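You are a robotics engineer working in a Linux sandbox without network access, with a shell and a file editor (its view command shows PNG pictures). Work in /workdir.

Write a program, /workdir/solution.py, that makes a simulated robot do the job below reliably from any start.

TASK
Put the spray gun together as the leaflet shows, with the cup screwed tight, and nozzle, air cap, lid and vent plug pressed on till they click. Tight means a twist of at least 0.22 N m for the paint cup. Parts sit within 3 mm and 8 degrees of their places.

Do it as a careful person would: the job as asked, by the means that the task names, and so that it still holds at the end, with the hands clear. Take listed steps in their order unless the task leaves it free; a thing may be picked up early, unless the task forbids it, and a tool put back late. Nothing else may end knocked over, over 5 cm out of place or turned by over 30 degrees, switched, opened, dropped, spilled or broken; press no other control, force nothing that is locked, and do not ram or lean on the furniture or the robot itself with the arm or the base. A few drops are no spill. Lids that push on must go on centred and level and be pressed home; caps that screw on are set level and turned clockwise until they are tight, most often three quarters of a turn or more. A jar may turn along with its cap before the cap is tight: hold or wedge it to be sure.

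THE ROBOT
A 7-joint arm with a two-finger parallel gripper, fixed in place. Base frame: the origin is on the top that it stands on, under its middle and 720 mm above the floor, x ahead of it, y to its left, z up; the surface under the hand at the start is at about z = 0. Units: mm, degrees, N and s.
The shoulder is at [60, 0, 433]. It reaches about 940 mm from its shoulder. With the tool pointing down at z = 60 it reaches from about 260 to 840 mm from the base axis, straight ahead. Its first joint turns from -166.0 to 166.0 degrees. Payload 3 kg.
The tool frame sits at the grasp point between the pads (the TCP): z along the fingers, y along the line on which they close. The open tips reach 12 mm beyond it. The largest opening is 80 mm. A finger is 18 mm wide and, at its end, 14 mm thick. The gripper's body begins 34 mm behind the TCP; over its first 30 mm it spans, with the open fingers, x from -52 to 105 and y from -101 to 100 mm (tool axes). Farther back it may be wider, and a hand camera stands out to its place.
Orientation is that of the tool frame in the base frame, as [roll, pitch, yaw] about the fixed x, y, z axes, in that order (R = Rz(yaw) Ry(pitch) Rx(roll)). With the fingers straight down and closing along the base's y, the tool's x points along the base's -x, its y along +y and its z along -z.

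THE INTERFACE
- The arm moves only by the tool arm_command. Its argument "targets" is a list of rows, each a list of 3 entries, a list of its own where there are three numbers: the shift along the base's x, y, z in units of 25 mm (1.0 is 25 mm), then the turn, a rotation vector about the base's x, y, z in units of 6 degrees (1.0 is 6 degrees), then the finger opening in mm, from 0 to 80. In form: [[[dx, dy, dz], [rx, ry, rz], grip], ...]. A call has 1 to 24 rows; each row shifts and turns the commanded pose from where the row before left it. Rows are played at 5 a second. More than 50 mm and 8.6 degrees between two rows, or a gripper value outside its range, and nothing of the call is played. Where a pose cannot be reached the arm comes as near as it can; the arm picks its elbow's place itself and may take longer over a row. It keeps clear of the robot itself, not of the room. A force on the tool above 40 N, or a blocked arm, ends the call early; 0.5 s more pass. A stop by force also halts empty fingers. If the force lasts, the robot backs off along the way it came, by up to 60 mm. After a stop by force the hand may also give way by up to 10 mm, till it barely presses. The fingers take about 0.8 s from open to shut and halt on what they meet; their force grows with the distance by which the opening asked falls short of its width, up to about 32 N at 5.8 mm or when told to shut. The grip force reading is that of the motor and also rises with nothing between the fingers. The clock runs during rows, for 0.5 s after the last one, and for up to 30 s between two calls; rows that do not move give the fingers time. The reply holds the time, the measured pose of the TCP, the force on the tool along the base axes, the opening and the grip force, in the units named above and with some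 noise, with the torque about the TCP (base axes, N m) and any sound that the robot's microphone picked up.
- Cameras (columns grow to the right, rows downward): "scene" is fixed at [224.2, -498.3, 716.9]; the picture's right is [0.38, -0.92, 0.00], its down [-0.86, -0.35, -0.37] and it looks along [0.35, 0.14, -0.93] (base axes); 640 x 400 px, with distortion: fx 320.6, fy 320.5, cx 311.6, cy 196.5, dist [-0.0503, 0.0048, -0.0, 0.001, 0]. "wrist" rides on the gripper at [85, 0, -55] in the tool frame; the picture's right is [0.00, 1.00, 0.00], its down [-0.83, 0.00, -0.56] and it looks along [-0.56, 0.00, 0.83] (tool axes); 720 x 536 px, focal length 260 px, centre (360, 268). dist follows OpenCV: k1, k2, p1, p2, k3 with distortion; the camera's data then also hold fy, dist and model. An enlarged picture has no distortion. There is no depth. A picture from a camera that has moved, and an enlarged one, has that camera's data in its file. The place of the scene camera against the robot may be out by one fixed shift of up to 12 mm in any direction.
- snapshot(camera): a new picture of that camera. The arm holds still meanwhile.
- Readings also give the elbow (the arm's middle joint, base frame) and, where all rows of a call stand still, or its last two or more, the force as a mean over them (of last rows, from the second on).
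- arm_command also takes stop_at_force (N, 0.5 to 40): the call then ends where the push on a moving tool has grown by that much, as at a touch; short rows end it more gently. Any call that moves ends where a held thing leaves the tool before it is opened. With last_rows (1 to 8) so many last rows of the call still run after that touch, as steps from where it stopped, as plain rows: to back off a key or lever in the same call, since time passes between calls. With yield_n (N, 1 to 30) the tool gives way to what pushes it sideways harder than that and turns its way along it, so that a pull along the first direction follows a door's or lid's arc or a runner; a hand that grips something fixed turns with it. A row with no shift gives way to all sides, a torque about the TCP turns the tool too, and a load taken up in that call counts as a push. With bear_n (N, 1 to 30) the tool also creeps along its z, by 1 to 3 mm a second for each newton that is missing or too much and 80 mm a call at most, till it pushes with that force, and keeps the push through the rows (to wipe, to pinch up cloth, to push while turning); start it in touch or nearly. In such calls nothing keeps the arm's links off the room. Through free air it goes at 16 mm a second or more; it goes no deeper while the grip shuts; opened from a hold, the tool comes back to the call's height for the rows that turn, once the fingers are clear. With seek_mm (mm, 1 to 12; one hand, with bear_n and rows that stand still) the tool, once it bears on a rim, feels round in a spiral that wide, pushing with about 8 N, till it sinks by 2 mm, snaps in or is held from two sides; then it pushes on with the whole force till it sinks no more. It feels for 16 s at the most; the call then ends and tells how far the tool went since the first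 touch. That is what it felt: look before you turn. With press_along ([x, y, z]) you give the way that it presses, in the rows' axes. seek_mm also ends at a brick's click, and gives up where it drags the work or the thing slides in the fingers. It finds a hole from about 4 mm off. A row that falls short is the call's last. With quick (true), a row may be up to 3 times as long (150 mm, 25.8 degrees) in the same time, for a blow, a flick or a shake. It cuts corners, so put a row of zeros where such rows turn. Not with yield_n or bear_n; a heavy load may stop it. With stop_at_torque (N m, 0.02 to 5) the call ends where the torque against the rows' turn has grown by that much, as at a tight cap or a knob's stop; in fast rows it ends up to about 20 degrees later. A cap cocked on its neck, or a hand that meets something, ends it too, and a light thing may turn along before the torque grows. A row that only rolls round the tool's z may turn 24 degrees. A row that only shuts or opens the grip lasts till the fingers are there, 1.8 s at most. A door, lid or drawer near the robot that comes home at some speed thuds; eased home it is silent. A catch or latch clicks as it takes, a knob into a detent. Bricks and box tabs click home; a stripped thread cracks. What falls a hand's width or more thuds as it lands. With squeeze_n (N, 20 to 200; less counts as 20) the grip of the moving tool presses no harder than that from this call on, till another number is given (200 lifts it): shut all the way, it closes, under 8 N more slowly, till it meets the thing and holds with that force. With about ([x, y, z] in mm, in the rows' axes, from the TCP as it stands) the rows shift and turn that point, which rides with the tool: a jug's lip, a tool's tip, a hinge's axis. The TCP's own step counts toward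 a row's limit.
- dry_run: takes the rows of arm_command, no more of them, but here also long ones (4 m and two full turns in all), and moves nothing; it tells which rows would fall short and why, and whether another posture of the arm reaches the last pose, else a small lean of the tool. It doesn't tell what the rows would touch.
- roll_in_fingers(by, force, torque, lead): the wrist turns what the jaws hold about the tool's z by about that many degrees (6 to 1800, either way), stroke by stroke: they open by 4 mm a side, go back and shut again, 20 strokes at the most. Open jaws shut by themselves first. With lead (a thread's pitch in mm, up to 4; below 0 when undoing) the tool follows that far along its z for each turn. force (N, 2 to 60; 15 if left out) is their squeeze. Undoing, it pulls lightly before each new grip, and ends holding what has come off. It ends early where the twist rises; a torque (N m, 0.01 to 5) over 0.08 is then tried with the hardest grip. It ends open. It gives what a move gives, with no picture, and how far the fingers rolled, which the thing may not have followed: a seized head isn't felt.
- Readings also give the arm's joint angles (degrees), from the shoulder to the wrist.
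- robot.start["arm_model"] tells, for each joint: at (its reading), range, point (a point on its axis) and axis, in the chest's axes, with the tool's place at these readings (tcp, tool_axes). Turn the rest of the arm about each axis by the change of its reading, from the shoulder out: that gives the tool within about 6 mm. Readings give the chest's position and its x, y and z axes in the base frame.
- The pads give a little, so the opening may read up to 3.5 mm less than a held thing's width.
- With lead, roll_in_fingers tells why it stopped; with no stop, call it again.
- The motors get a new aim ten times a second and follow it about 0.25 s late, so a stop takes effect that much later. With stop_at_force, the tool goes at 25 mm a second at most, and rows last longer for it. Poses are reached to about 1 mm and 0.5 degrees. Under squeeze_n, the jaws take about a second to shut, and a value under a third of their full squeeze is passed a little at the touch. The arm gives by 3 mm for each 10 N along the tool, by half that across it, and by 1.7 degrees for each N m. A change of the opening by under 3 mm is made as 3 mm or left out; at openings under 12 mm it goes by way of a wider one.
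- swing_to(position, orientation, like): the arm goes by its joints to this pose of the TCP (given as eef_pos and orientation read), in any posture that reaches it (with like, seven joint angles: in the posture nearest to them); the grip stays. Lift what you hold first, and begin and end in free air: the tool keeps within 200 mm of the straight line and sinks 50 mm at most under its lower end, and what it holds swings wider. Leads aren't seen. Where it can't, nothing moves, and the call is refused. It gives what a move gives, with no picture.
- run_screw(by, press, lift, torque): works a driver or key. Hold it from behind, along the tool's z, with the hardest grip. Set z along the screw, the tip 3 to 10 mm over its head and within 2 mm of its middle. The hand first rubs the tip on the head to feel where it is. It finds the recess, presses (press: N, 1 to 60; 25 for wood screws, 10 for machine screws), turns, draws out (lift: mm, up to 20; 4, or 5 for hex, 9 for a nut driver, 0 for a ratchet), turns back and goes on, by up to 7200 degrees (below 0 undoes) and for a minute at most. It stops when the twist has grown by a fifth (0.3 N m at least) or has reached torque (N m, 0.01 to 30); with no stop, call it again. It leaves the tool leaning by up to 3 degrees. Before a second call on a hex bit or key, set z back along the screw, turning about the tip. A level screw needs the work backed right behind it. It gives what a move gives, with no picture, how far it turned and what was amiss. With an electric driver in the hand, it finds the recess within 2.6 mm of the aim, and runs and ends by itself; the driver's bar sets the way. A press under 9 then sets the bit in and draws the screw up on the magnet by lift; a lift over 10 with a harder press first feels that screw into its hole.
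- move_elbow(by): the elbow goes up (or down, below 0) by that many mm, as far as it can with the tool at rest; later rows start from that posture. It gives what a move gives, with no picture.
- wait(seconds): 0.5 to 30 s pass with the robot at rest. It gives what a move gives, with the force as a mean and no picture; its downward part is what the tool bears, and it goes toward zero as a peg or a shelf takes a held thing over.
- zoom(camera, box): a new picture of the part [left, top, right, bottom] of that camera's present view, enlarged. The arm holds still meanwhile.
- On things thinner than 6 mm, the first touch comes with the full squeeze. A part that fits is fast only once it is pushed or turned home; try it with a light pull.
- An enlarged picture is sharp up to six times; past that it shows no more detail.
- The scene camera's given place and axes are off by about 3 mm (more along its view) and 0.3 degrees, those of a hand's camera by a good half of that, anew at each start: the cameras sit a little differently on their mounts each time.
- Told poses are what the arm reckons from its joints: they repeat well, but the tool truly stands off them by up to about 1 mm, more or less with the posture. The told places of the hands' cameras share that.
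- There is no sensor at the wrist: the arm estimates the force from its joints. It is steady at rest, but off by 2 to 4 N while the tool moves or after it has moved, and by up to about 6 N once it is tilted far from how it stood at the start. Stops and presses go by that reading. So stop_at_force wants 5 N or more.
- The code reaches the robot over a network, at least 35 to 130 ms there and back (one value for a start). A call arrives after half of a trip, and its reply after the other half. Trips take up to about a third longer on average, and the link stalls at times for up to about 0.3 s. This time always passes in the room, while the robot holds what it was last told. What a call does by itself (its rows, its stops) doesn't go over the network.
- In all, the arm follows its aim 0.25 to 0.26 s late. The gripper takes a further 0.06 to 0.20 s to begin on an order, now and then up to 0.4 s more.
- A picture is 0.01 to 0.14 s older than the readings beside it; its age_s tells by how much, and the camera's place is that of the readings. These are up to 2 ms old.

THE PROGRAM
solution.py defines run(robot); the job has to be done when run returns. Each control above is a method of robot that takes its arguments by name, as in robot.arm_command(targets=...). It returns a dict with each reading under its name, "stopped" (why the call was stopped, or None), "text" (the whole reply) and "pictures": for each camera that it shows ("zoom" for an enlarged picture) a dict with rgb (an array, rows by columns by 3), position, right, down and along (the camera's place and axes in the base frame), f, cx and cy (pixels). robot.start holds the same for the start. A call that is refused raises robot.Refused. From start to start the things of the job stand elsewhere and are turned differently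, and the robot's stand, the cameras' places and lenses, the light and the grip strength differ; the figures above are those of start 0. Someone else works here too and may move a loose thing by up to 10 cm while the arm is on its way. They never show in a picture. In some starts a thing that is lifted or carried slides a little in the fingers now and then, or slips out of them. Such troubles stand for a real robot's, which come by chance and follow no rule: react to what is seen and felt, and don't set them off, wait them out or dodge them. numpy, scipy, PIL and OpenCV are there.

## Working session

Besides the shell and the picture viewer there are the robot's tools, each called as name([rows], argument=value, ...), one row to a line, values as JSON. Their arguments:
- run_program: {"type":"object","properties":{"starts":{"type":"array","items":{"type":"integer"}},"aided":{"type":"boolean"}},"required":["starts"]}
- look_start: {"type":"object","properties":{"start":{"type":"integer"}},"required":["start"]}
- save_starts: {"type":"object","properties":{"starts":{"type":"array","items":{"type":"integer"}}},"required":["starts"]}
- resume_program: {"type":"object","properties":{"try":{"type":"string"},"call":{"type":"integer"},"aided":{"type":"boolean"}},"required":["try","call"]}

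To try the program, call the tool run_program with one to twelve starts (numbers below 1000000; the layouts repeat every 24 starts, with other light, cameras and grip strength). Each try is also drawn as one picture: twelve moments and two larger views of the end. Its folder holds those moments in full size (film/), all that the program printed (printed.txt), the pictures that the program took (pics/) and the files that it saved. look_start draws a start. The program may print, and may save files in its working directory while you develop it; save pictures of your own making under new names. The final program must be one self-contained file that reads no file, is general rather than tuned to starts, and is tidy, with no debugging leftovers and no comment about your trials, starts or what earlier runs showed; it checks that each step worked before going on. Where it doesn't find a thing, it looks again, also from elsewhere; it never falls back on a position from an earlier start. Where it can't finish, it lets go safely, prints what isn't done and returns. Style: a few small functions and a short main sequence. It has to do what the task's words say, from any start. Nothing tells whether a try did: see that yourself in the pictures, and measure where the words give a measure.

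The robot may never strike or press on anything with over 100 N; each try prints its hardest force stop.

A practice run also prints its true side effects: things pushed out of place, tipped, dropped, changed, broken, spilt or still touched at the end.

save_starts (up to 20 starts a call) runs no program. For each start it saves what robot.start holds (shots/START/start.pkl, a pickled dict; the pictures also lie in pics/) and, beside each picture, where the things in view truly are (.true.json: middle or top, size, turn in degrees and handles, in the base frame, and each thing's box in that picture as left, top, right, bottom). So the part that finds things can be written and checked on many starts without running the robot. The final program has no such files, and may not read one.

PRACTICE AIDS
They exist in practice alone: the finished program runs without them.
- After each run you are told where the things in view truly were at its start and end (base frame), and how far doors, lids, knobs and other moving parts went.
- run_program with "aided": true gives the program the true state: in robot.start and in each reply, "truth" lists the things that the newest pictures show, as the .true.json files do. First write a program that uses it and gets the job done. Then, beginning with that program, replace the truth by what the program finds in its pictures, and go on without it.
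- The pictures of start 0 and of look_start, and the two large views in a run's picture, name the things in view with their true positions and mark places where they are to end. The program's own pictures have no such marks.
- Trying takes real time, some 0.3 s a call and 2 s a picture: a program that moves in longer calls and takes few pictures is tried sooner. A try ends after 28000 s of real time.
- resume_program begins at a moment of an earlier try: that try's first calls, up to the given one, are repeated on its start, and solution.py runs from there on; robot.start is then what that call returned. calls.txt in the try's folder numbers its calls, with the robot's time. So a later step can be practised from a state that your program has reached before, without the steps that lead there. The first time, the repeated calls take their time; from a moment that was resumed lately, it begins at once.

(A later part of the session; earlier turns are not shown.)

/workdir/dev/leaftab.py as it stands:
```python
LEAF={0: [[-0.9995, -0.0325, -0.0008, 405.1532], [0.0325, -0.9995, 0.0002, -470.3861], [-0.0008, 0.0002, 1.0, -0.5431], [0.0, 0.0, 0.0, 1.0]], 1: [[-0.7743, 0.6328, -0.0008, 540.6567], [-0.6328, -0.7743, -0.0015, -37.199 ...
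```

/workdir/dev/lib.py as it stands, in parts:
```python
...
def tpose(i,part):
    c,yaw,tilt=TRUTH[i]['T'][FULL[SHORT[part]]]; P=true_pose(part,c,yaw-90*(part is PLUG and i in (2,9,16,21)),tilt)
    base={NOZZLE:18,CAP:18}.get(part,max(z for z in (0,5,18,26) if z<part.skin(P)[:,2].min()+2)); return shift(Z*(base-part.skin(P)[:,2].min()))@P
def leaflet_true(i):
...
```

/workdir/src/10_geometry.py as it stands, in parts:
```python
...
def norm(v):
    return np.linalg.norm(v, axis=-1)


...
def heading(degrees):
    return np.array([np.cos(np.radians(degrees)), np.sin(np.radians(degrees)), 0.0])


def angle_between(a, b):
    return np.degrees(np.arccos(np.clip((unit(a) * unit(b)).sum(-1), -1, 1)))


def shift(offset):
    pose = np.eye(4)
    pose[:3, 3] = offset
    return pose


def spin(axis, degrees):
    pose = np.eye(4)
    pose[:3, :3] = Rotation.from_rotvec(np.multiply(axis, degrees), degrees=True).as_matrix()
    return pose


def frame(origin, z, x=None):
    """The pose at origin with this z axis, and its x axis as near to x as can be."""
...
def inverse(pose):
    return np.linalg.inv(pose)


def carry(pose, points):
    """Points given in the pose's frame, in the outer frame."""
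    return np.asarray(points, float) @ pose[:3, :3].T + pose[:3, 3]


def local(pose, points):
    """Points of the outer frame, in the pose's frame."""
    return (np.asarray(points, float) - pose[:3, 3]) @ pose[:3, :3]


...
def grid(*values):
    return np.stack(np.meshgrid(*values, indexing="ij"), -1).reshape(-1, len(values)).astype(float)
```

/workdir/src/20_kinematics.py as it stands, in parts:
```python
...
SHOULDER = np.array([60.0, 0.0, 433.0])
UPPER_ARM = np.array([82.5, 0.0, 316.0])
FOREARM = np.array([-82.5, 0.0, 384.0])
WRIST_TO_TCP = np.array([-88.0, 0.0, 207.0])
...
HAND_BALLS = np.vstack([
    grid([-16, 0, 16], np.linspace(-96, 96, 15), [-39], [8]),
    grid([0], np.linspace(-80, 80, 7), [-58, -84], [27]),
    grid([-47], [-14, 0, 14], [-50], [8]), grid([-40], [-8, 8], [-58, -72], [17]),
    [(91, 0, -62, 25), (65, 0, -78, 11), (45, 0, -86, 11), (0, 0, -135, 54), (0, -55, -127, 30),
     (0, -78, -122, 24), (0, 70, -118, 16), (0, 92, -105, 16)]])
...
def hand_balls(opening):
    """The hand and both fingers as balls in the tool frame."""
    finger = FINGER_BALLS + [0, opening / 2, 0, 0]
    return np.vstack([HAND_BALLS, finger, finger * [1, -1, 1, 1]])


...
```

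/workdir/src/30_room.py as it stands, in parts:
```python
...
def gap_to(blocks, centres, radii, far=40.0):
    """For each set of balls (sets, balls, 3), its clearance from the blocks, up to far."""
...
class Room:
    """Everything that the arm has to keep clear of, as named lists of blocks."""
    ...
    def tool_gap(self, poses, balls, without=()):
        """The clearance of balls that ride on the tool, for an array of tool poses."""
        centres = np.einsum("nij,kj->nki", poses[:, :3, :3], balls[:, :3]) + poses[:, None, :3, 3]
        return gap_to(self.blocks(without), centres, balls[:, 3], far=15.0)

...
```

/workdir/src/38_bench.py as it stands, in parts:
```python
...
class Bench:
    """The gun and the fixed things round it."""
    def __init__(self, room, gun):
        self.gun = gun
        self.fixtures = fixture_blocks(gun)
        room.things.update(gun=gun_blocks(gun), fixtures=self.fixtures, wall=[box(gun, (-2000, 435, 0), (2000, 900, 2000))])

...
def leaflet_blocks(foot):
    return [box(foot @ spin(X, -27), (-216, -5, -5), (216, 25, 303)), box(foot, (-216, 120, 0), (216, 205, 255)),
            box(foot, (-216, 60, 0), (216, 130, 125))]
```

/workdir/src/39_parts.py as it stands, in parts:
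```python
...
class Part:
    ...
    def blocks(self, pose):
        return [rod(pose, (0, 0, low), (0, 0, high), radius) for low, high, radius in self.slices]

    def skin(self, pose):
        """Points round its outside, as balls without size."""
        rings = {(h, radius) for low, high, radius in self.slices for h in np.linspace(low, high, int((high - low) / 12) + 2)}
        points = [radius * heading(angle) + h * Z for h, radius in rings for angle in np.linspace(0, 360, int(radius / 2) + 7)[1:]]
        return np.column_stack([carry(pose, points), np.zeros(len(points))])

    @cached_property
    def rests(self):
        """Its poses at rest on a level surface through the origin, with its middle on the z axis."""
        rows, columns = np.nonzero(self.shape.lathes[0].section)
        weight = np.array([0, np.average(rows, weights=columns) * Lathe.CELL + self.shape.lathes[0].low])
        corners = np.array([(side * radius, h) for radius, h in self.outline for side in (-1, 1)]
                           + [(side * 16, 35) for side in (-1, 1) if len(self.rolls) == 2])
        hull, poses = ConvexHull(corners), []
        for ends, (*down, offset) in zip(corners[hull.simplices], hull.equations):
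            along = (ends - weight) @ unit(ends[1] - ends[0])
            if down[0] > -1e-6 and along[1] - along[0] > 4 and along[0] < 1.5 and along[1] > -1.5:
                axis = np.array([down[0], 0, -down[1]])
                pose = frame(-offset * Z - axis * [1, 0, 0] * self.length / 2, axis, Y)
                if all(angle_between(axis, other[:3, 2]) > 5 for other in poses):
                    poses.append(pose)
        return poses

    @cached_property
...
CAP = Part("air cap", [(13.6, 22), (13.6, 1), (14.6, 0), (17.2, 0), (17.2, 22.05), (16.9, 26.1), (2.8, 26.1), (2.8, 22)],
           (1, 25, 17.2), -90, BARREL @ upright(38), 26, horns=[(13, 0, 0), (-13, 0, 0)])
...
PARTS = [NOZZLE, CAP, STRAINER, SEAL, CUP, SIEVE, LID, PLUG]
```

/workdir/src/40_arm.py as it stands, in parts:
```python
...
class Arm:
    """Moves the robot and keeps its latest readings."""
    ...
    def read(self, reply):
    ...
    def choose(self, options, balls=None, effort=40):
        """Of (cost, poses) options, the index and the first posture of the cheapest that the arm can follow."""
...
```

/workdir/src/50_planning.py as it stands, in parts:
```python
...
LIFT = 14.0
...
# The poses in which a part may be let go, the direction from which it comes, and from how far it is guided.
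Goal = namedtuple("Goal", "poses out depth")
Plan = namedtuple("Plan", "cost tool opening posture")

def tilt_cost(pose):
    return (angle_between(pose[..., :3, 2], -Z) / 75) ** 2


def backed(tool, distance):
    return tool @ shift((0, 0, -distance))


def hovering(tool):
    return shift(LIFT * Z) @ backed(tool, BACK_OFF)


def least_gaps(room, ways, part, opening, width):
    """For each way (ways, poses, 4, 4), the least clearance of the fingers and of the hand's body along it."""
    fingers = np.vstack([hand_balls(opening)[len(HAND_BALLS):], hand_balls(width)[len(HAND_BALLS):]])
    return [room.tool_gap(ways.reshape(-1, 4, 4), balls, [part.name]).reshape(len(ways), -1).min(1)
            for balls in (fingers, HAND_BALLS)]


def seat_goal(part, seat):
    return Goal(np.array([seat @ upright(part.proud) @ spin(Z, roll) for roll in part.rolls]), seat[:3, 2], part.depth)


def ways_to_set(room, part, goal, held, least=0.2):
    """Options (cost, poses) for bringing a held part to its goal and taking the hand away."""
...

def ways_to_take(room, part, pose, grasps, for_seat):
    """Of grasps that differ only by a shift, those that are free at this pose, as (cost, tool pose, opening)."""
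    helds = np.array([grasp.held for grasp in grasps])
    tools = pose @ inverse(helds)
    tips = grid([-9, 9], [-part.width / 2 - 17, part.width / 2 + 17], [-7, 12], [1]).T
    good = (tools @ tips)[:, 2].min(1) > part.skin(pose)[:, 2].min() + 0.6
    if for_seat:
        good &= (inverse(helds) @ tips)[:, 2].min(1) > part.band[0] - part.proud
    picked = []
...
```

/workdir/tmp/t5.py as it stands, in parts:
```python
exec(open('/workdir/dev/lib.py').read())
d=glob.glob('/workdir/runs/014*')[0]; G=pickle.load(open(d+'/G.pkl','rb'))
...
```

```bash
cd /workdir; export OMP_NUM_THREADS=1 OPENBLAS_NUM_THREADS=1; python3 - <<'E'
s=open('src/50_planning.py').read()
i=s.index('def ways_to_take')
s=s[:i]+'''def ways_to_take(room, part, pose, gripped, grasps, for_seat):
    """Of grasps that differ only by a shift, those that are free, as (cost, tool pose, opening).

    The part lies at pose, and the closing fingers bring it to the pose gripped.
    """
    helds = np.array([grasp.held for grasp in grasps])
    tools, skin = gripped @ inverse(helds), carry(pose, part.skin)
    tips = grid([-9, 9], [-part.width / 2 - 17, part.width / 2 + 17], [-7, 12], [1]).T
    good = (tools @ tips)[:, 2].min(1) > skin[:, 2].min() + 0.6
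    if for_seat:
        good &= (inverse(helds) @ tips)[:, 2].min(1) > part.band[0] - part.proud
    picked = []
    for k in np.flatnonzero(good):
        if len(picked) < 14 and (norm(helds[picked, :3, 3] - helds[k, :3, 3]) > max(2, part.length / 12)).all():
            picked.append(k)
    picked = [k for k, gap in zip(picked, room.tool_gap(tools[picked], HAND_BALLS, [part.name])) if gap > 2]
    if not picked:
        return []
    tools, costs = tools[picked], np.array([grasps[k].cost for k in picked])
    between = local(tools[0], skin)
    width = max(part.width, 2 * np.abs(between[(np.abs(between[:, 0]) < 12) & (between[:, 2] < 13), 1]).max(initial=0))
    ways = np.stack([backed(tools, distance) for distance in (0, 5, 10, 16, 24, 33)] + [shift(LIFT * Z) @ tools, hovering(tools)], 1)
    hand = hand_balls(width + 1.5)
    centres = np.einsum("nwij,kj->nwki", ways[:, :6, :3, :3], hand[:, :3]) + ways[:, :6, None, :3, 3]
    own = gap_to(part.blocks(pose), centres.reshape(len(tools), -1, 3), np.tile(hand[:, 3], 6), far=1.0)
    carried = np.array([room.tool_gap(way[-2:], part.balls(helds[k]), [part.name]).min() for k, way in zip(picked, ways)])
    found = []
    for opening, extra in ((min(80.0, width + 12), 0.0), (width + 5, 1.0)):
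        fingers, body = least_gaps(room, ways, part, opening, part.width)
        beside = least_gaps(room, shift(3 * Z) @ ways[:, :4], part, opening, part.width)[0]
        total = (costs + extra + np.maximum(0, 1 - fingers / 1.5) + 3 * np.maximum(0, 1 - beside / 3.5)
                 + 3 * np.maximum(0, 1 - body / 12))
        free = (fingers > 0.5) & (body > 2) & (own > 0.5) & (carried > 0) & (width < 75)
        found += [(total[k], tools[k], opening) for k in np.flatnonzero(free)]
    return sorted(found, key=lambda way: way[0])


def within_reach(tool):
    wrist = local(tool, SHOULDER) + WRIST_TO_TCP[2] * Z
    return np.hypot(norm(wrist[:2]) + WRIST_TO_TCP[0], wrist[2]) < norm(UPPER_ARM) + norm(FOREARM) + 12


def attitudes(part, pose, loose):
    """(cost, lean, gripped pose) for each way of setting the hand over a part, the likeliest first.

    With loose, the fingers may also come down askew or off centre, and turn or push the part as they shut.
    """
    standing = abs(pose[2, 2]) > 0.99
    level = pose if standing else frame(pose[:3, 3], pose[:3, 2], np.cross(Z, pose[:3, 2]))
    poses = [(0.0, level @ spin(Z, roll)) for roll in range(0, 360, 10 if standing else 5)]
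    if loose:
        middle = carry(pose, Z * sum(part.band[:2]) / 2)
        askew = [(abs(skew) / 20, shift(middle) @ spin(Z, skew) @ shift(-middle) @ level @ spin(Z, roll))
                 for skew in range(-90, 91, 15) for roll in (0, 180)]
        poses += [(cost + abs(offset) / 6, turned @ shift(offset * X))
                  for cost, turned in (poses if standing else askew) for offset in (0, -15, 15, -28, 28) if cost or offset]
    found = []
    for lean, grasps in part.grasps.items():
        release = inverse(grasps[0].held)
        for cost, gripped in poses:
            tool = gripped @ release
            if tool[2, 2] < -0.2 and abs(tool[2, 1]) < 0.7 and within_reach(tool):
                found.append((cost + abs(lean - part.lean) / 40 + tilt_cost(tool) + 3 * abs(tool[2, 1]), lean, gripped))
    return sorted(found, key=lambda attitude: attitude[0])


def plan_taking(arm, part, pose, goal, loose=False):
    """The best ways to take a part so that it can also be brought to the goal."""
    plans, setting, enough = [], {}, np.inf
    for base, lean, gripped in attitudes(part, pose, loose):
        if base > enough:
            break
        for cost, tool, opening in ways_to_take(arm.room, part, pose, gripped, part.grasps[lean], goal.is_seat)[:3]:
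            reached = arm.choose([(base + cost, [hovering(tool), backed(tool, 20), tool])], hand_balls(80))
            if not reached:
                break
            held = inverse(tool) @ (pose if part is CAP and not loose else gripped)
            key = tuple(np.round(held[:3] * [10, 10, 10, 0.3]).ravel())
            if key not in setting:
                set_down = arm.choose(ways_to_set(arm.room, part, goal, held), hand_balls(part.width), effort=3)
                setting[key] = set_down[0][0] if set_down else np.inf
            if np.isfinite(setting[key]):
                plans.append(Plan(reached[0][0] + setting[key], tool, opening, reached[0][2], held))
                enough = min(enough, reached[0][0] - min(cost, 3.5) - 0.2)
                break
    return sorted(plans, key=lambda plan: plan.cost)


'''
s=s.replace('''Goal = namedtuple("Goal", "poses out depth")
Plan = namedtuple("Plan", "cost tool opening posture")''','''Goal = namedtuple("Goal", "poses out depth is_seat")
Plan = namedtuple("Plan", "cost tool opening posture held")''')
s=s.replace('''seat[:3, 2], part.depth)
''','''seat[:3, 2], part.depth, True)


def table_goal(room, bench, part, rest):
    """The goal of laying a part in this pose at rest on the most open spot of the table."""
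    spots = carry(bench.gun, grid(np.arange(-420, 421, 20), np.arange(-280, 121, 20), [0]))
    space = gap_to(room.blocks(["table", part.name]), (spots + 30 * Z)[:, None], np.zeros(1), far=190.0)
    space -= np.maximum(0, np.abs(norm((spots - SHOULDER)[:, :2]) - 490) - 110)
    spot = spots[np.argmax(space)]
    poses = [shift(spot + Z) @ spin(Z, yaw) @ rest @ spin(Z, roll) for yaw in range(0, 360, 30) for roll in (0, 180)]
    return Goal(np.array(poses), Z, 0.0, False)
''')
open('src/50_planning.py','w').write(s)
s=open('src/39_parts.py').read()
i=s.index('    def skin'); j=s.index('    @cached_property\n    def rests')
s=s[:i]+'''    @cached_property
    def skin(self):
        """Points round its outside."""
        rings = {(h, radius) for low, high, radius in self.slices for h in np.linspace(low, high, int((high - low) / 12) + 2)}
        return np.array([radius * heading(angle) + h * Z for h, radius in rings for angle in range(0, 360, 15)])

    def balls(self, pose):
        return np.column_stack([carry(pose, self.skin[::2]), np.zeros(len(self.skin) // 2)])

'''+s[j:]
open('src/39_parts.py','w').write(s)
s=open('src/30_room.py').read()
s=s.replace('''        centres = np.einsum("nij,kj->nki", poses''','''        if not len(poses):
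            return np.zeros(0)
        centres = np.einsum("nij,kj->nki", poses''')
open('src/30_room.py','w').write(s)
s=open('src/38_bench.py').read()
s=s.replace('''        self.gun = gun
''','''        self.gun = gun = frame(gun[:3, 3] * [1, 1, 0], Z, gun[:3, 0])
''')
open('src/38_bench.py','w').write(s)
s=open('dev/lib.py').read()
s=s.replace("part.skin(P)[:,2]","carry(P,part.skin)[:,2]")
open('dev/lib.py','w').write(s)
E
cat > tmp/t1.py <<'E'
exec(open('/workdir/dev/lib.py').read())
def setup(i):
    G=MOUNTS[i][1]; room=Room((224,-498,717)); arm=Arm.__new__(Arm); arm.room=room; arm.posture=np.radians([0,0,0,100,0,80,-45]); arm.width=80; arm.load=np.zeros((0,4))
    bench=Bench(room,G); room.things['leaflet']=leaflet_blocks(LEAF[i]); G=bench.gun
    for p in PARTS: room.things[p.name]=p.blocks(tpose(i,p))
    return G,room,arm,bench
def desc(p,pl,pose):
    lean=np.degrees(np.arctan2(-pl.held[0,2],-pl.held[2,2])); g=pl.tool@pl.held
    return 'c%.1f l%.0f t%.0f o%.0f sk%.0f off%.0f'%(pl.cost,lean,angle_between(pl.tool[:3,2],-Z),pl.opening-p.width,angle_between(g[:3,2],pose[:3,2]),norm(carry(g,Z*sum(p.band[:2])/2)-carry(pose,Z*sum(p.band[:2])/2)))
if __name__=='__main__':
  for i in map(int,sys.argv[1:]):
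    G,room,arm,bench=setup(i)
    out=[]; T=time.time()
    for p in PARTS:
        pose=tpose(i,p); t=time.time(); plans=plan_taking(arm,p,pose,seat_goal(p,G@p.seat))
        if not plans or plans[0].cost>6.5:
            o=p.name+' '+(desc(p,plans[0],pose) if plans else 'NONE')
            rest=min(p.rests,key=lambda r:abs(r[2,2]-pose[2,2]))
            plans=plan_taking(arm,p,pose,table_goal(room,bench,p,rest),True)
            o+=' move: '+(desc(p,plans[0],pose) if plans else 'NONE')
            if not plans:
                _,r2,a2,b2=setup(i); plans=plan_taking(a2,p,pose,table_goal(r2,b2,p,rest),True); o+=' early: '+(desc(p,plans[0],pose) if plans else 'NONE')
            out.append(o+' %.0fs'%(time.time()-t))
        room.things[p.name]=p.blocks(G@p.seat)
    print(i,'%.0fs'%(time.time()-T),' | '.join(out),flush=True)
E
(python3 tmp/t1.py $(seq 0 11) > tmp/o1.txt 2>&1 &  python3 tmp/t1.py $(seq 12 23) > tmp/o2.txt 2>&1; wait); cat tmp/o1.txt tmp/o2.txt
```

```text
0 17s vent plug NONE move: c7.3 l-112 t22 o12 sk0 off0 5s
1 17s 
2 7s 
3 7s 
4 19s strainer c8.9 l-45 t45 o17 sk0 off0 move: c8.3 l-45 t45 o48 sk0 off15 16s
5 14s 
6 18s vent plug NONE move: c6.2 l-82 t7 o14 sk15 off0 8s
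7 9s seal NONE move: NONE early: NONE 2s | vent plug NONE move: c5.3 l67 t23 o12 sk0 off0 3s
8 8s 
9 10s cup NONE move: c5.4 l90 t0 o30 sk30 off0 2s | vent plug c8.5 l90 t5 o12 sk0 off0 move: c4.2 l98 t7 o14 sk15 off0 4s
10 13s vent plug NONE move: c15.7 l105 t15 o64 sk75 off28 7s
11 15s seal NONE move: NONE early: NONE 4s | cup c6.8 l98 t9 o12 sk0 off0 move: c4.0 l82 t7 o23 sk15 off0 1s | vent plug NONE move: c12.5 l105 t15 o64 sk0 off28 6s
12 26s 
13 14s vent plug c7.7 l82 t7 o12 sk0 off0 move: c4.8 l75 t15 o12 sk0 off0 1s
14 11s seal NONE move: NONE early: NONE 4s | vent plug NONE move: c7.5 l112 t22 o14 sk45 off0 3s
15 16s strainer c6.7 l-60 t60 o12 sk0 off0 move: c7.1 l-60 t60 o12 sk0 off0 6s | seal NONE move: NONE early: NONE 4s | cup NONE move: c5.8 l82 t7 o30 sk30 off0 2s
16 21s 
17 56s strainer NONE move: NONE early: NONE 40s | vent plug NONE move: c5.5 l45 t45 o16 sk30 off0 1s
18 10s seal NONE move: NONE early: NONE 1s | cup NONE move: c10.2 l30 t60 o12 sk45 off0 5s | vent plug c8.5 l82 t9 o12 sk0 off0 move: c5.3 l82 t9 o12 sk0 off0 1s
19 33s strainer NONE move: c10.2 l-60 t60 o42 sk0 off15 15s | vent plug NONE move: NONE early: NONE 11s
20 10s seal NONE move: NONE early: NONE 4s | vent plug NONE move: c5.3 l90 t0 o16 sk30 off0 2s
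21 28s seal NONE move: NONE early: NONE 4s | cup c10.5 l90 t30 o5 sk0 off0 move: c3.8 l75 t15 o30 sk30 off0 5s | vent plug NONE move: c9.9 l75 t15 o44 sk60 off15 15s
22 5s seal NONE move: NONE early: NONE 1s
23 6s 
```

```bash
cd /workdir && ls -la . src dev tmp | head -120 && wc -l src/*.py
```

```text
.:
total 124
drwxr-xr-x 10 agent agent  4096 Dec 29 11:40 .
drwxr-xr-x 22 root  root   4096 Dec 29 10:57 ..
drwxr-xr-x  2 agent agent  4096 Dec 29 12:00 data
drwxr-xr-x  2 agent agent  4096 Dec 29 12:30 dev
drwxr-xr-x  2 agent agent  4096 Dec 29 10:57 pics
drwxr-xr-x 44 agent agent  4096 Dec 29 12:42 runs
drwxr-xr-x 26 agent agent  4096 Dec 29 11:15 shots
-rw-r--r--  1 agent agent 81104 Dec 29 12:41 solution.py
drwxr-xr-x  2 agent agent  4096 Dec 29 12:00 src
drwxr-xr-x  3 agent agent  4096 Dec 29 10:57 start0
drwxr-xr-x  2 agent agent  4096 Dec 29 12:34 tmp

dev:
total 3284
drwxr-xr-x  2 agent agent    4096 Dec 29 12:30 .
drwxr-xr-x 10 agent agent    4096 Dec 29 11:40 ..
-rw-r--r--  1 agent agent    3296 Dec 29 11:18 base.py
-rwxr-xr-x  1 agent agent      57 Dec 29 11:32 build.sh
-rw-r--r--  1 agent agent    5862 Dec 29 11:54 bundle.py
-rw-r--r--  1 agent agent    2720 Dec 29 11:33 collect.py
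-rw-r--r--  1 agent agent    2132 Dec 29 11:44 collect2.py
-rw-r--r--  1 agent agent    2469 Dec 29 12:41 exp.py
-rw-r--r--  1 agent agent    6946 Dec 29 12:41 expbase.py
-rw-r--r--  1 agent agent    2192 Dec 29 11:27 kin.py
-rw-r--r--  1 agent agent 3265423 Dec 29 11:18 leaflet.png
-rw-r--r--  1 agent agent    3216 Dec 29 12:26 leaftab.py
-rw-r--r--  1 agent agent    4333 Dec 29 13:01 lib.py
-rw-r--r--  1 agent agent    1972 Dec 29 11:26 meas.py
-rw-r--r--  1 agent agent     455 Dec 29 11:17 mos.py
-rw-r--r--  1 agent agent     653 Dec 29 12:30 sh.py
-rw-r--r--  1 agent agent     927 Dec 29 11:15 sheet.py
-rw-r--r--  1 agent agent     741 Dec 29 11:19 tile.py
-rw-r--r--  1 agent agent   11763 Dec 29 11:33 truthtab.py

src:
total 84
drwxr-xr-x  2 agent agent 4096 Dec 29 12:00 .
drwxr-xr-x 10 agent agent 4096 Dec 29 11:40 ..
-rw-r--r--  1 agent agent 2452 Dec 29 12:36 10_geometry.py
-rw-r--r--  1 agent agent 6230 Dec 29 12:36 20_kinematics.py
-rw-r--r--  1 agent agent 7013 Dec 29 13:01 30_room.py
-rw-r--r--  1 agent agent 3525 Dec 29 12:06 35_picture.py
-rw-r--r--  1 agent agent 8221 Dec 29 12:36 36_shapes.py
-rw-r--r--  1 agent agent 1757 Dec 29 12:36 37_models.py
-rw-r--r--  1 agent agent 2250 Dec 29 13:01 38_bench.py
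-rw-r--r--  1 agent agent 6023 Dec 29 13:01 39_parts.py
-rw-r--r--  1 agent agent 6209 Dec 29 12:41 40_arm.py
-rw-r--r--  1 agent agent 7944 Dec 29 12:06 45_finding.py
-rw-r--r--  1 agent agent 7588 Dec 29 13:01 50_planning.py

tmp:
total 31988
drwxr-xr-x  2 agent agent    4096 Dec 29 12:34 .
drwxr-xr-x 10 agent agent    4096 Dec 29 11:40 ..
-rw-r--r--  1 agent agent 2316602 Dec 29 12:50 a.png
-rw-r--r--  1 agent agent 1041057 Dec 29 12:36 b.png
-rw-r--r--  1 agent agent    1648 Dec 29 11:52 b1.out
-rw-r--r--  1 agent agent    2146 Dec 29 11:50 b1.py
-rw-r--r--  1 agent agent    2945 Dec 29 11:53 b2.py
-rw-r--r--  1 agent agent    2445 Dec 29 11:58 c1.py
-rw-r--r--  1 agent agent 2401607 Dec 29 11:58 cols.pkl
-rw-r--r--  1 agent agent     922 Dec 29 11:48 dims.pkl
-rw-r--r--  1 agent agent     826 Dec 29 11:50 dims2.pkl
-rw-r--r--  1 agent agent     802 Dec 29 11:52 dims3.pkl
-rw-r--r--  1 agent agent 3265423 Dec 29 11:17 leaf.png
-rw-r--r--  1 agent agent     766 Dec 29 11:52 m1.py
-rw-r--r--  1 agent agent     749 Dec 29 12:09 o1
-rw-r--r--  1 agent agent     667 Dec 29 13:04 o1.txt
-rw-r--r--  1 agent agent     759 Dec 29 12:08 o2
-rw-r--r--  1 agent agent    1030 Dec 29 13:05 o2.txt
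-rw-r--r--  1 agent agent 1367562 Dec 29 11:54 p_cup.png
-rw-r--r--  1 agent agent  670687 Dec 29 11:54 p_strainer.png
-rw-r--r--  1 agent agent 2329515 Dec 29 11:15 scene0.png
-rw-r--r--  1 agent agent 2217400 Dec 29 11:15 scene1.png
-rw-r--r--  1 agent agent 2173673 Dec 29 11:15 scene2.png
-rw-r--r--  1 agent agent 2290091 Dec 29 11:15 scene3.png
-rw-r--r--  1 agent agent     180 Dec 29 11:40 t.py
-rw-r--r--  1 agent agent    1614 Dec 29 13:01 t1.py
-rw-r--r--  1 agent agent     621 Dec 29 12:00 t2.py
-rw-r--r--  1 agent agent    1381 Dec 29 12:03 t3.py
-rw-r--r--  1 agent agent    1993 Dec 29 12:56 t4.py
-rw-r--r--  1 agent agent     563 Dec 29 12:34 t5.py
-rw-r--r--  1 agent agent     352 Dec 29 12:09 v1.py
-rw-r--r--  1 agent agent 3155400 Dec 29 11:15 wrist0.png
-rw-r--r--  1 agent agent 3130322 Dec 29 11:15 wrist1.png
-rw-r--r--  1 agent agent 3342447 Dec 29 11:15 wrist2.png
-rw-r--r--  1 agent agent 2936373 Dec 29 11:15 wrist3.png
   91 src/10_geometry.py
  119 src/20_kinematics.py
  145 src/30_room.py
   76 src/35_picture.py
  134 src/36_shapes.py
   29 src/37_models.py
   45 src/38_bench.py
  103 src/39_parts.py
  134 src/40_arm.py
  137 src/45_finding.py
  143 src/50_planning.py
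 1156 total
```

```bash
cd /workdir && cat src/10_geometry.py src/20_kinematics.py src/30_room.py
```

```text
"""Put the spray gun together: nozzle, air cap, strainer, seal, cup, sieve, lid, vent plug.

Units are mm, N and degrees (joint angles in radians). A pose is a 4 x 4 matrix.
"""
from collections import namedtuple
from copy import copy
from functools import cached_property

import cv2
import numpy as np
from scipy.spatial import ConvexHull
from scipy.spatial.transform import Rotation

X, Y, Z = np.eye(3)


class Trouble(Exception):
    """A step did not go as planned."""


# ---------------------------------------------------------------- geometry

def norm(v):
    return np.linalg.norm(v, axis=-1)


def unit(v):
    v = np.asarray(v, float)
    return v / np.maximum(norm(v), 1e-9)[..., None]


def heading(degrees):
    return np.array([np.cos(np.radians(degrees)), np.sin(np.radians(degrees)), 0.0])


def angle_between(a, b):
    return np.degrees(np.arccos(np.clip((unit(a) * unit(b)).sum(-1), -1, 1)))


def shift(offset):
    pose = np.eye(4)
    pose[:3, 3] = offset
    return pose


def spin(axis, degrees):
    pose = np.eye(4)
    pose[:3, :3] = Rotation.from_rotvec(np.multiply(axis, degrees), degrees=True).as_matrix()
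    return pose


def frame(origin, z, x=None):
    """The pose at origin with this z axis, and its x axis as near to x as can be."""
    z = unit(z)
    if x is None or norm(np.cross(z, x)) < 1e-6:
        x = X if abs(z[0]) < 0.9 else Y
    y = unit(np.cross(z, x))
    pose = shift(origin)
    pose[:3, :3] = np.column_stack([np.cross(y, z), y, z])
    return pose


def inverse(pose):
    return np.linalg.inv(pose)


def carry(pose, points):
    """Points given in the pose's frame, in the outer frame."""
    return np.asarray(points, float) @ pose[:3, :3].T + pose[:3, 3]


def local(pose, points):
    """Points of the outer frame, in the pose's frame."""
    return (np.asarray(points, float) - pose[:3, 3]) @ pose[:3, :3]


def difference(start, end):
    """The shift and the rotation vector (degrees) that lead from one pose to the other."""
    turn = Rotation.from_matrix(end[:3, :3] @ start[:3, :3].T).as_rotvec(degrees=True)
    return end[:3, 3] - start[:3, 3], turn


def moved(pose, move, turn):
    """The pose, shifted and turned about its own origin by a rotation vector (degrees)."""
    return shift(pose[:3, 3] + move) @ spin(turn, 1) @ shift(-pose[:3, 3]) @ pose


def grid(*values):
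    return np.stack(np.meshgrid(*values, indexing="ij"), -1).reshape(-1, len(values)).astype(float)


# ---------------------------------------------------------------- the arm's kinematics and shape

SHOULDER = np.array([60.0, 0.0, 433.0])
UPPER_ARM = np.array([82.5, 0.0, 316.0])
FOREARM = np.array([-82.5, 0.0, 384.0])
WRIST_TO_TCP = np.array([-88.0, 0.0, 207.0])
JOINT_AXES = (2, 1, 2, 1, 2, 1, 2)
JOINT_RANGE = np.radians([[-164, 164], [-99, 99], [-164, 164], [6, 174], [-164, 164], [-33, 179], [-209, 119]])

# Balls (x, y, z, radius) that fill each link, in that link's frame.
LINK_BALLS = [np.array(balls, float) for balls in (
    [(0, 0, -190, 60), (0, 0, -130, 58), (0, -30, -60, 58), (0, -70, 0, 58), (0, 0, 0, 58)],
    [(0, 70, 0, 58), (0, 35, 60, 58), (0, 0, 120, 58), (0, 0, 180, 58)],
    [(0, 0, 235, 58), (45, 30, 280, 55), (82, 55, 316, 55)],
    [(0, 0, 0, 55), (0, -55, 0, 55), (-40, -30, 40, 55), (-82, 0, 75, 58), (-82, 0, 120, 58)],
    [(0, 0, -230, 58), (0, 35, -190, 50), (0, 70, -150, 40), (0, 85, -110, 36), (0, 90, -70, 36),
     (0, 85, -30, 42), (0, 80, 0, 50), (0, 35, 0, 52)],
    [(0, 0, 0, 54), (-45, 0, 0, 52), (-52, 0, -38, 48), (-90, 0, -45, 52), (-88, 0, -10, 50), (-88, 0, 25, 50)])]
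HAND_BALLS = np.vstack([
    grid([-16, 0, 16], np.linspace(-96, 96, 15), [-39], [8]),
    grid([0], np.linspace(-80, 80, 7), [-58, -84], [27]),
    grid([-47], [-14, 0, 14], [-50], [8]), grid([-40], [-8, 8], [-58, -72], [17]),
    [(91, 0, -62, 25), (65, 0, -78, 11), (45, 0, -86, 11), (0, 0, -135, 54), (0, -55, -127, 30),
     (0, -78, -122, 24), (0, 70, -118, 16), (0, 92, -105, 16)]])
FINGER_BALLS = np.vstack([
    grid([-9, -3, 3, 9], [0, 7, 14], [12], [0]), grid([-9, 9], [0, 14], [6, 0, -7], [0]),
    grid([-3, 3], [7], [5, -3], [6]), grid([-4, 4], [15], [-14], [7]), grid([-4, 4], [20], [-26], [8])])
LINK_MARGIN = 8.0


def twist(frames, axis, angle):
    """Rotation matrices, turned about one of their own axes."""
    i, j = (axis + 1) % 3, (axis + 2) % 3
    cos, sin = np.cos(angle)[:, None], np.sin(angle)[:, None]
    out = frames.copy()
    out[..., i] = cos * frames[..., i] + sin * frames[..., j]
    out[..., j] = cos * frames[..., j] - sin * frames[..., i]
    return out


def link_frames(postures):
    """Axes and origins of the seven links for an array of postures; the last is the tool."""
    axes, frames = [], np.tile(np.eye(3), (len(postures), 1, 1))
    for axis, angle in zip(JOINT_AXES, postures.T):
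        frames = twist(frames, axis, angle)
        axes.append(frames)
    shoulder = np.tile(SHOULDER, (len(postures), 1))
    elbow = shoulder + axes[2] @ UPPER_ARM
    wrist = elbow + axes[3] @ FOREARM
    return axes, [shoulder, shoulder, shoulder, elbow, wrist, wrist, wrist + axes[5] @ WRIST_TO_TCP]


def postures_for(pose):
    """The postures that reach a tool pose, sampled over the last joint."""
    q7 = np.radians(np.arange(-205.0, 118.0, 4.0))
    sixth = twist(np.tile(pose[:3, :3], (len(q7), 1, 1)), 2, -q7)
    reach = pose[:3, 3] - sixth @ WRIST_TO_TCP - SHOULDER
    a, b = norm(UPPER_ARM), norm(FOREARM)
    seen = np.einsum("nij,ni->nj", sixth, reach)
    with np.errstate(invalid="ignore"):
        q4 = np.radians(angle_between(UPPER_ARM, FOREARM)) + np.arccos((norm(reach) ** 2 - a * a - b * b) / (2 * a * b))
        across = UPPER_ARM[0] * np.cos(q4) - UPPER_ARM[2] * np.sin(q4) + FOREARM[0]
        along = UPPER_ARM[0] * np.sin(q4) + UPPER_ARM[2] * np.cos(q4) + FOREARM[2]
        roll = np.arcsin(-seen[:, 1] / across)
    found = []
    for q5 in (roll, np.pi - roll):
        q6 = np.arctan2(across * np.cos(q5), along) - np.arctan2(seen[:, 0], seen[:, 2])
        third = twist(twist(twist(sixth, 1, -q6), 2, -q5), 1, -q4)
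        for side in (1, -1):
            q1 = np.arctan2(side * third[:, 1, 2], side * third[:, 0, 2])
            q2 = side * np.arccos(np.clip(third[:, 2, 2], -1, 1))
            q3 = np.arctan2(side * third[:, 2, 1], -side * third[:, 2, 0])
            found.append(np.column_stack([q1, q2, q3, q4, q5, q6, q7]))
    found = np.vstack(found)
    middle = JOINT_RANGE.mean(1)
    found = (found[np.isfinite(found).all(1)] - middle + np.pi) % (2 * np.pi) - np.pi + middle
    return found[joint_room(found) > 0]


def joint_room(postures):
    """How far the nearest joint limit is, in degrees."""
    return np.degrees(np.minimum(postures - JOINT_RANGE[:, 0], JOINT_RANGE[:, 1] - postures).min(-1))


def follow(postures, pose):
    """Move the postures as little as possible to a tool pose nearby; tells which of them got there."""
    for _ in range(6):
        axes, origins = link_frames(postures)
        hinges = [frames[:, :, axis] for frames, axis in zip(axes, JOINT_AXES)]
        jacobian = np.stack([np.hstack([np.cross(hinge, origins[6] - origin), 200 * hinge])
                             for hinge, origin in zip(hinges, origins)], -1)
        turn = Rotation.from_matrix(pose[:3, :3] @ axes[6].transpose(0, 2, 1)).as_rotvec()
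        error = np.hstack([pose[:3, 3] - origins[6], 200 * turn])
        normal = jacobian @ jacobian.transpose(0, 2, 1) + 30 * np.eye(6)
        step = (jacobian.transpose(0, 2, 1) @ np.linalg.solve(normal, error[..., None]))[..., 0]
        postures = postures + step / np.maximum(1, np.abs(step).max(1, keepdims=True) / 0.3)
    return postures, norm(error) < 1.0


def hand_balls(opening):
    """The hand and both fingers as balls in the tool frame."""
    finger = FINGER_BALLS + [0, opening / 2, 0, 0]
    return np.vstack([HAND_BALLS, finger, finger * [1, -1, 1, 1]])


def link_balls(postures, tool_balls):
    """For each link, the centres (postures, balls, 3) and the radii of its balls."""
    return [(np.einsum("nij,kj->nki", frames, balls[:, :3]) + origin[:, None], balls[:, 3])
            for frames, origin, balls in zip(*link_frames(postures), LINK_BALLS + [tool_balls])]


def strain(postures):
    """A cost that favours postures with the elbow up, a straight wrist and room at the limits."""
    room = np.degrees(np.minimum(postures - JOINT_RANGE[:, 0], JOINT_RANGE[:, 1] - postures))
    cramped = (np.maximum(0, 1 - room / [25, 15, 25, 12, 25, 20, 25]) ** 2).sum(1)
    stretched = np.maximum(0, 1 - (np.degrees(postures[:, 3]) - 27) / 25) ** 2
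    return 3 * cramped + 3 * stretched + 0.25 * postures[:, 2] ** 2 + 0.2 * postures[:, 4] ** 2


# ---------------------------------------------------------------- obstacles and paths

Block = namedtuple("Block", "pose half round")


def box(pose, low, high):
    low, high = np.array(low, float), np.array(high, float)
    return Block(pose @ shift((low + high) / 2), (high - low) / 2, False)


def rod(pose, start, end, radius):
    start, end = np.array(start, float), np.array(end, float)
    return Block(pose @ frame((start + end) / 2, end - start), np.array([radius, radius, norm(end - start) / 2]), True)


def block_distance(block, points):
    p = np.abs(local(block.pose, points))
    if block.round:
        over = np.column_stack([np.hypot(p[:, 0], p[:, 1]), p[:, 2]]) - block.half[1:]
    else:
        over = p - block.half
    return norm(np.maximum(over, 0)) + np.minimum(over.max(1), 0)


def gap_to(blocks, centres, radii, far=40.0):
    """For each set of balls (sets, balls, 3), its clearance from the blocks, up to far."""
    points, radii = centres.reshape(-1, 3), np.tile(radii, len(centres))
    low, high = (points - radii[:, None] - far).T.copy(), (points + radii[:, None] + far).T.copy()
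    gaps = np.full(len(points), far)
    for block in blocks:
        middle, extent = block.pose[:3, 3], np.abs(block.pose[:3, :3]) @ block.half
        near = np.flatnonzero(low[2] < middle[2] + extent[2])
        for k in range(3):
            near = near[(low[k, near] < middle[k] + extent[k]) & (high[k, near] > middle[k] - extent[k])]
        if len(near):
            gaps[near] = np.minimum(gaps[near], block_distance(block, points[near]) - radii[near])
    return gaps.reshape(len(centres), -1).min(1)


BASE = np.eye(4)
STAND = [box(BASE, (-198, -130, 72), (149, 219, 101)), rod(BASE, (10, 0, 0), (10, 0, 75), 115),
         rod(BASE, (-160, 172, 100), (-160, 172, 1300), 28), rod(BASE, (-160, 172, 100), (-160, 172, 116), 46),
         rod(BASE, (60, 0, 100), (60, 0, 240), 72), box(BASE, (-98, -92, 100), (70, 92, 200))]


class Room:
    """Everything that the arm has to keep clear of, as named lists of blocks."""

    def __init__(self, scene_camera):
        self.things = {"stand": STAND, "table": [box(BASE, (-2000, -2000, -200), (2000, 2000, 0))],
                       "scene camera": [box(shift(scene_camera), (-45, -45, -35), (45, 45, 400))]}
        self.random = np.random.default_rng(0)

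    def blocks(self, without=()):
        return [block for name, blocks in self.things.items() if name not in without for block in blocks]

    def tool_gap(self, poses, balls, without=()):
        """The clearance of balls that ride on the tool, for an array of tool poses."""
        if not len(poses):
            return np.zeros(0)
        centres = np.einsum("nij,kj->nki", poses[:, :3, :3], balls[:, :3]) + poses[:, None, :3, 3]
        return gap_to(self.blocks(without), centres, balls[:, 3], far=15.0)

    def arm_gap(self, postures, tool_balls, with_tool=True):
        """The clearance of the arm from the room and from itself, for an array of postures."""
        links = link_balls(postures, tool_balls)

        def joined(*which):
            return np.concatenate([links[k][0] for k in which], 1), np.concatenate([links[k][1] for k in which])

        def apart(one, other):
            return (norm(one[0][:, :, None] - other[0][:, None]) - one[1][:, None] - other[1]).min((1, 2))

        big = tool_balls[:, 3] > 10
        hand = links[6][0][:, big], links[6][1][big]
        gaps = [gap_to(self.blocks(), *joined(2, 3, 4, 5)) - LINK_MARGIN,
                apart(joined(4, 5), joined(0, 1)), apart(hand, joined(0, 1, 2, 3)) - 5,
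                apart(hand, (links[4][0][:, :4], links[4][1][:4])) + 10]
        if with_tool:
            gaps.append(gap_to(self.blocks(), *links[6]))
        return np.min(gaps, 0)

    def route(self, start, goal, tool_balls):
        """Postures between which the arm can swing freely from start to goal, or None."""
        at_ends = self.arm_gap(np.array([start, goal]), tool_balls)

        def free(a, b):
            steps = np.linspace(a, b, int(np.degrees(np.abs(b - a).max()) / 1.5) + 2)
            from_ends = np.degrees(np.abs(steps[:, None] - [start, goal]).max(2))
            needed = np.minimum(18.0, (at_ends - 1.5 + 0.5 * from_ends).min(1))
            return all((self.arm_gap(steps[k], tool_balls) >= needed[k]).all()
                       for k in (slice(2, None, 5), slice(None)) if len(steps[k]))

        path = [start, goal] if free(start, goal) else self.grow_trees(start, goal, free)
        if path is None:
            return None
        short = [0]
        while short[-1] < len(path) - 1:
            here = short[-1]
            short.append(next(k for k in range(len(path) - 1, here, -1) if k == here + 1 or free(path[here], path[k])))
        return [path[k] for k in short]

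    def grow_trees(self, start, goal, free):
        """Grow a tree of postures from each end until the two meet."""
        trees = [[[start]], [[goal]]]
        for count in range(1, 700):
            own, other = trees[count % 2], trees[1 - count % 2]
            aim = start + self.random.random() * (goal - start) + self.random.normal(0, 0.35 + count / 500, 7)
            aim = np.clip(aim, JOINT_RANGE[:, 0] + 0.08, JOINT_RANGE[:, 1] - 0.08)
            branch = min(own, key=lambda b: norm(b[-1] - aim))
            new = branch[-1] + unit(aim - branch[-1]) * min(norm(aim - branch[-1]), self.random.uniform(0.2, 0.9))
            if not free(branch[-1], new):
                continue
            own.append(branch + [new])
            for meeting in sorted(other, key=lambda b: norm(b[-1] - new))[:2]:
                if free(new, meeting[-1]):
                    path = own[-1] + meeting[::-1]
                    return path if count % 2 == 0 else path[::-1]
        return None

    def postures_along(self, poses, tool_balls):
        """Postures at the first pose from which straight moves lead through the other poses, and their costs."""
        first = postures = postures_for(poses[0])
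        costs = strain(first)
        for k, pose in enumerate(poses):
            if not len(postures):
                break
            after, there = follow(postures, pose) if k else (postures, True)
            gaps = self.arm_gap(after, tool_balls, with_tool=False)
            good = there & (joint_room(after) > 2.5) & (gaps > 0) & (np.abs(after - postures).max(1) < 0.8)
            costs = np.maximum(costs, strain(after) + np.maximum(0, 1 - gaps / 20))
            first, postures, costs = first[good], after[good], costs[good]
        return first, costs


def gentle_legs(start, goal):
    """Split a swing so that the tool stays near the straight line of each leg."""
    tool = link_frames(np.linspace(start, goal, 13))[1][6]
    straight = np.linspace(tool[0], tool[-1], 13)
    if norm(tool - straight).max() < 110 and tool[:, 2].min() > straight[:, 2].min() - 25:
        return [goal]
    middle = (start + goal) / 2
    return gentle_legs(start, middle) + gentle_legs(middle, goal)
```

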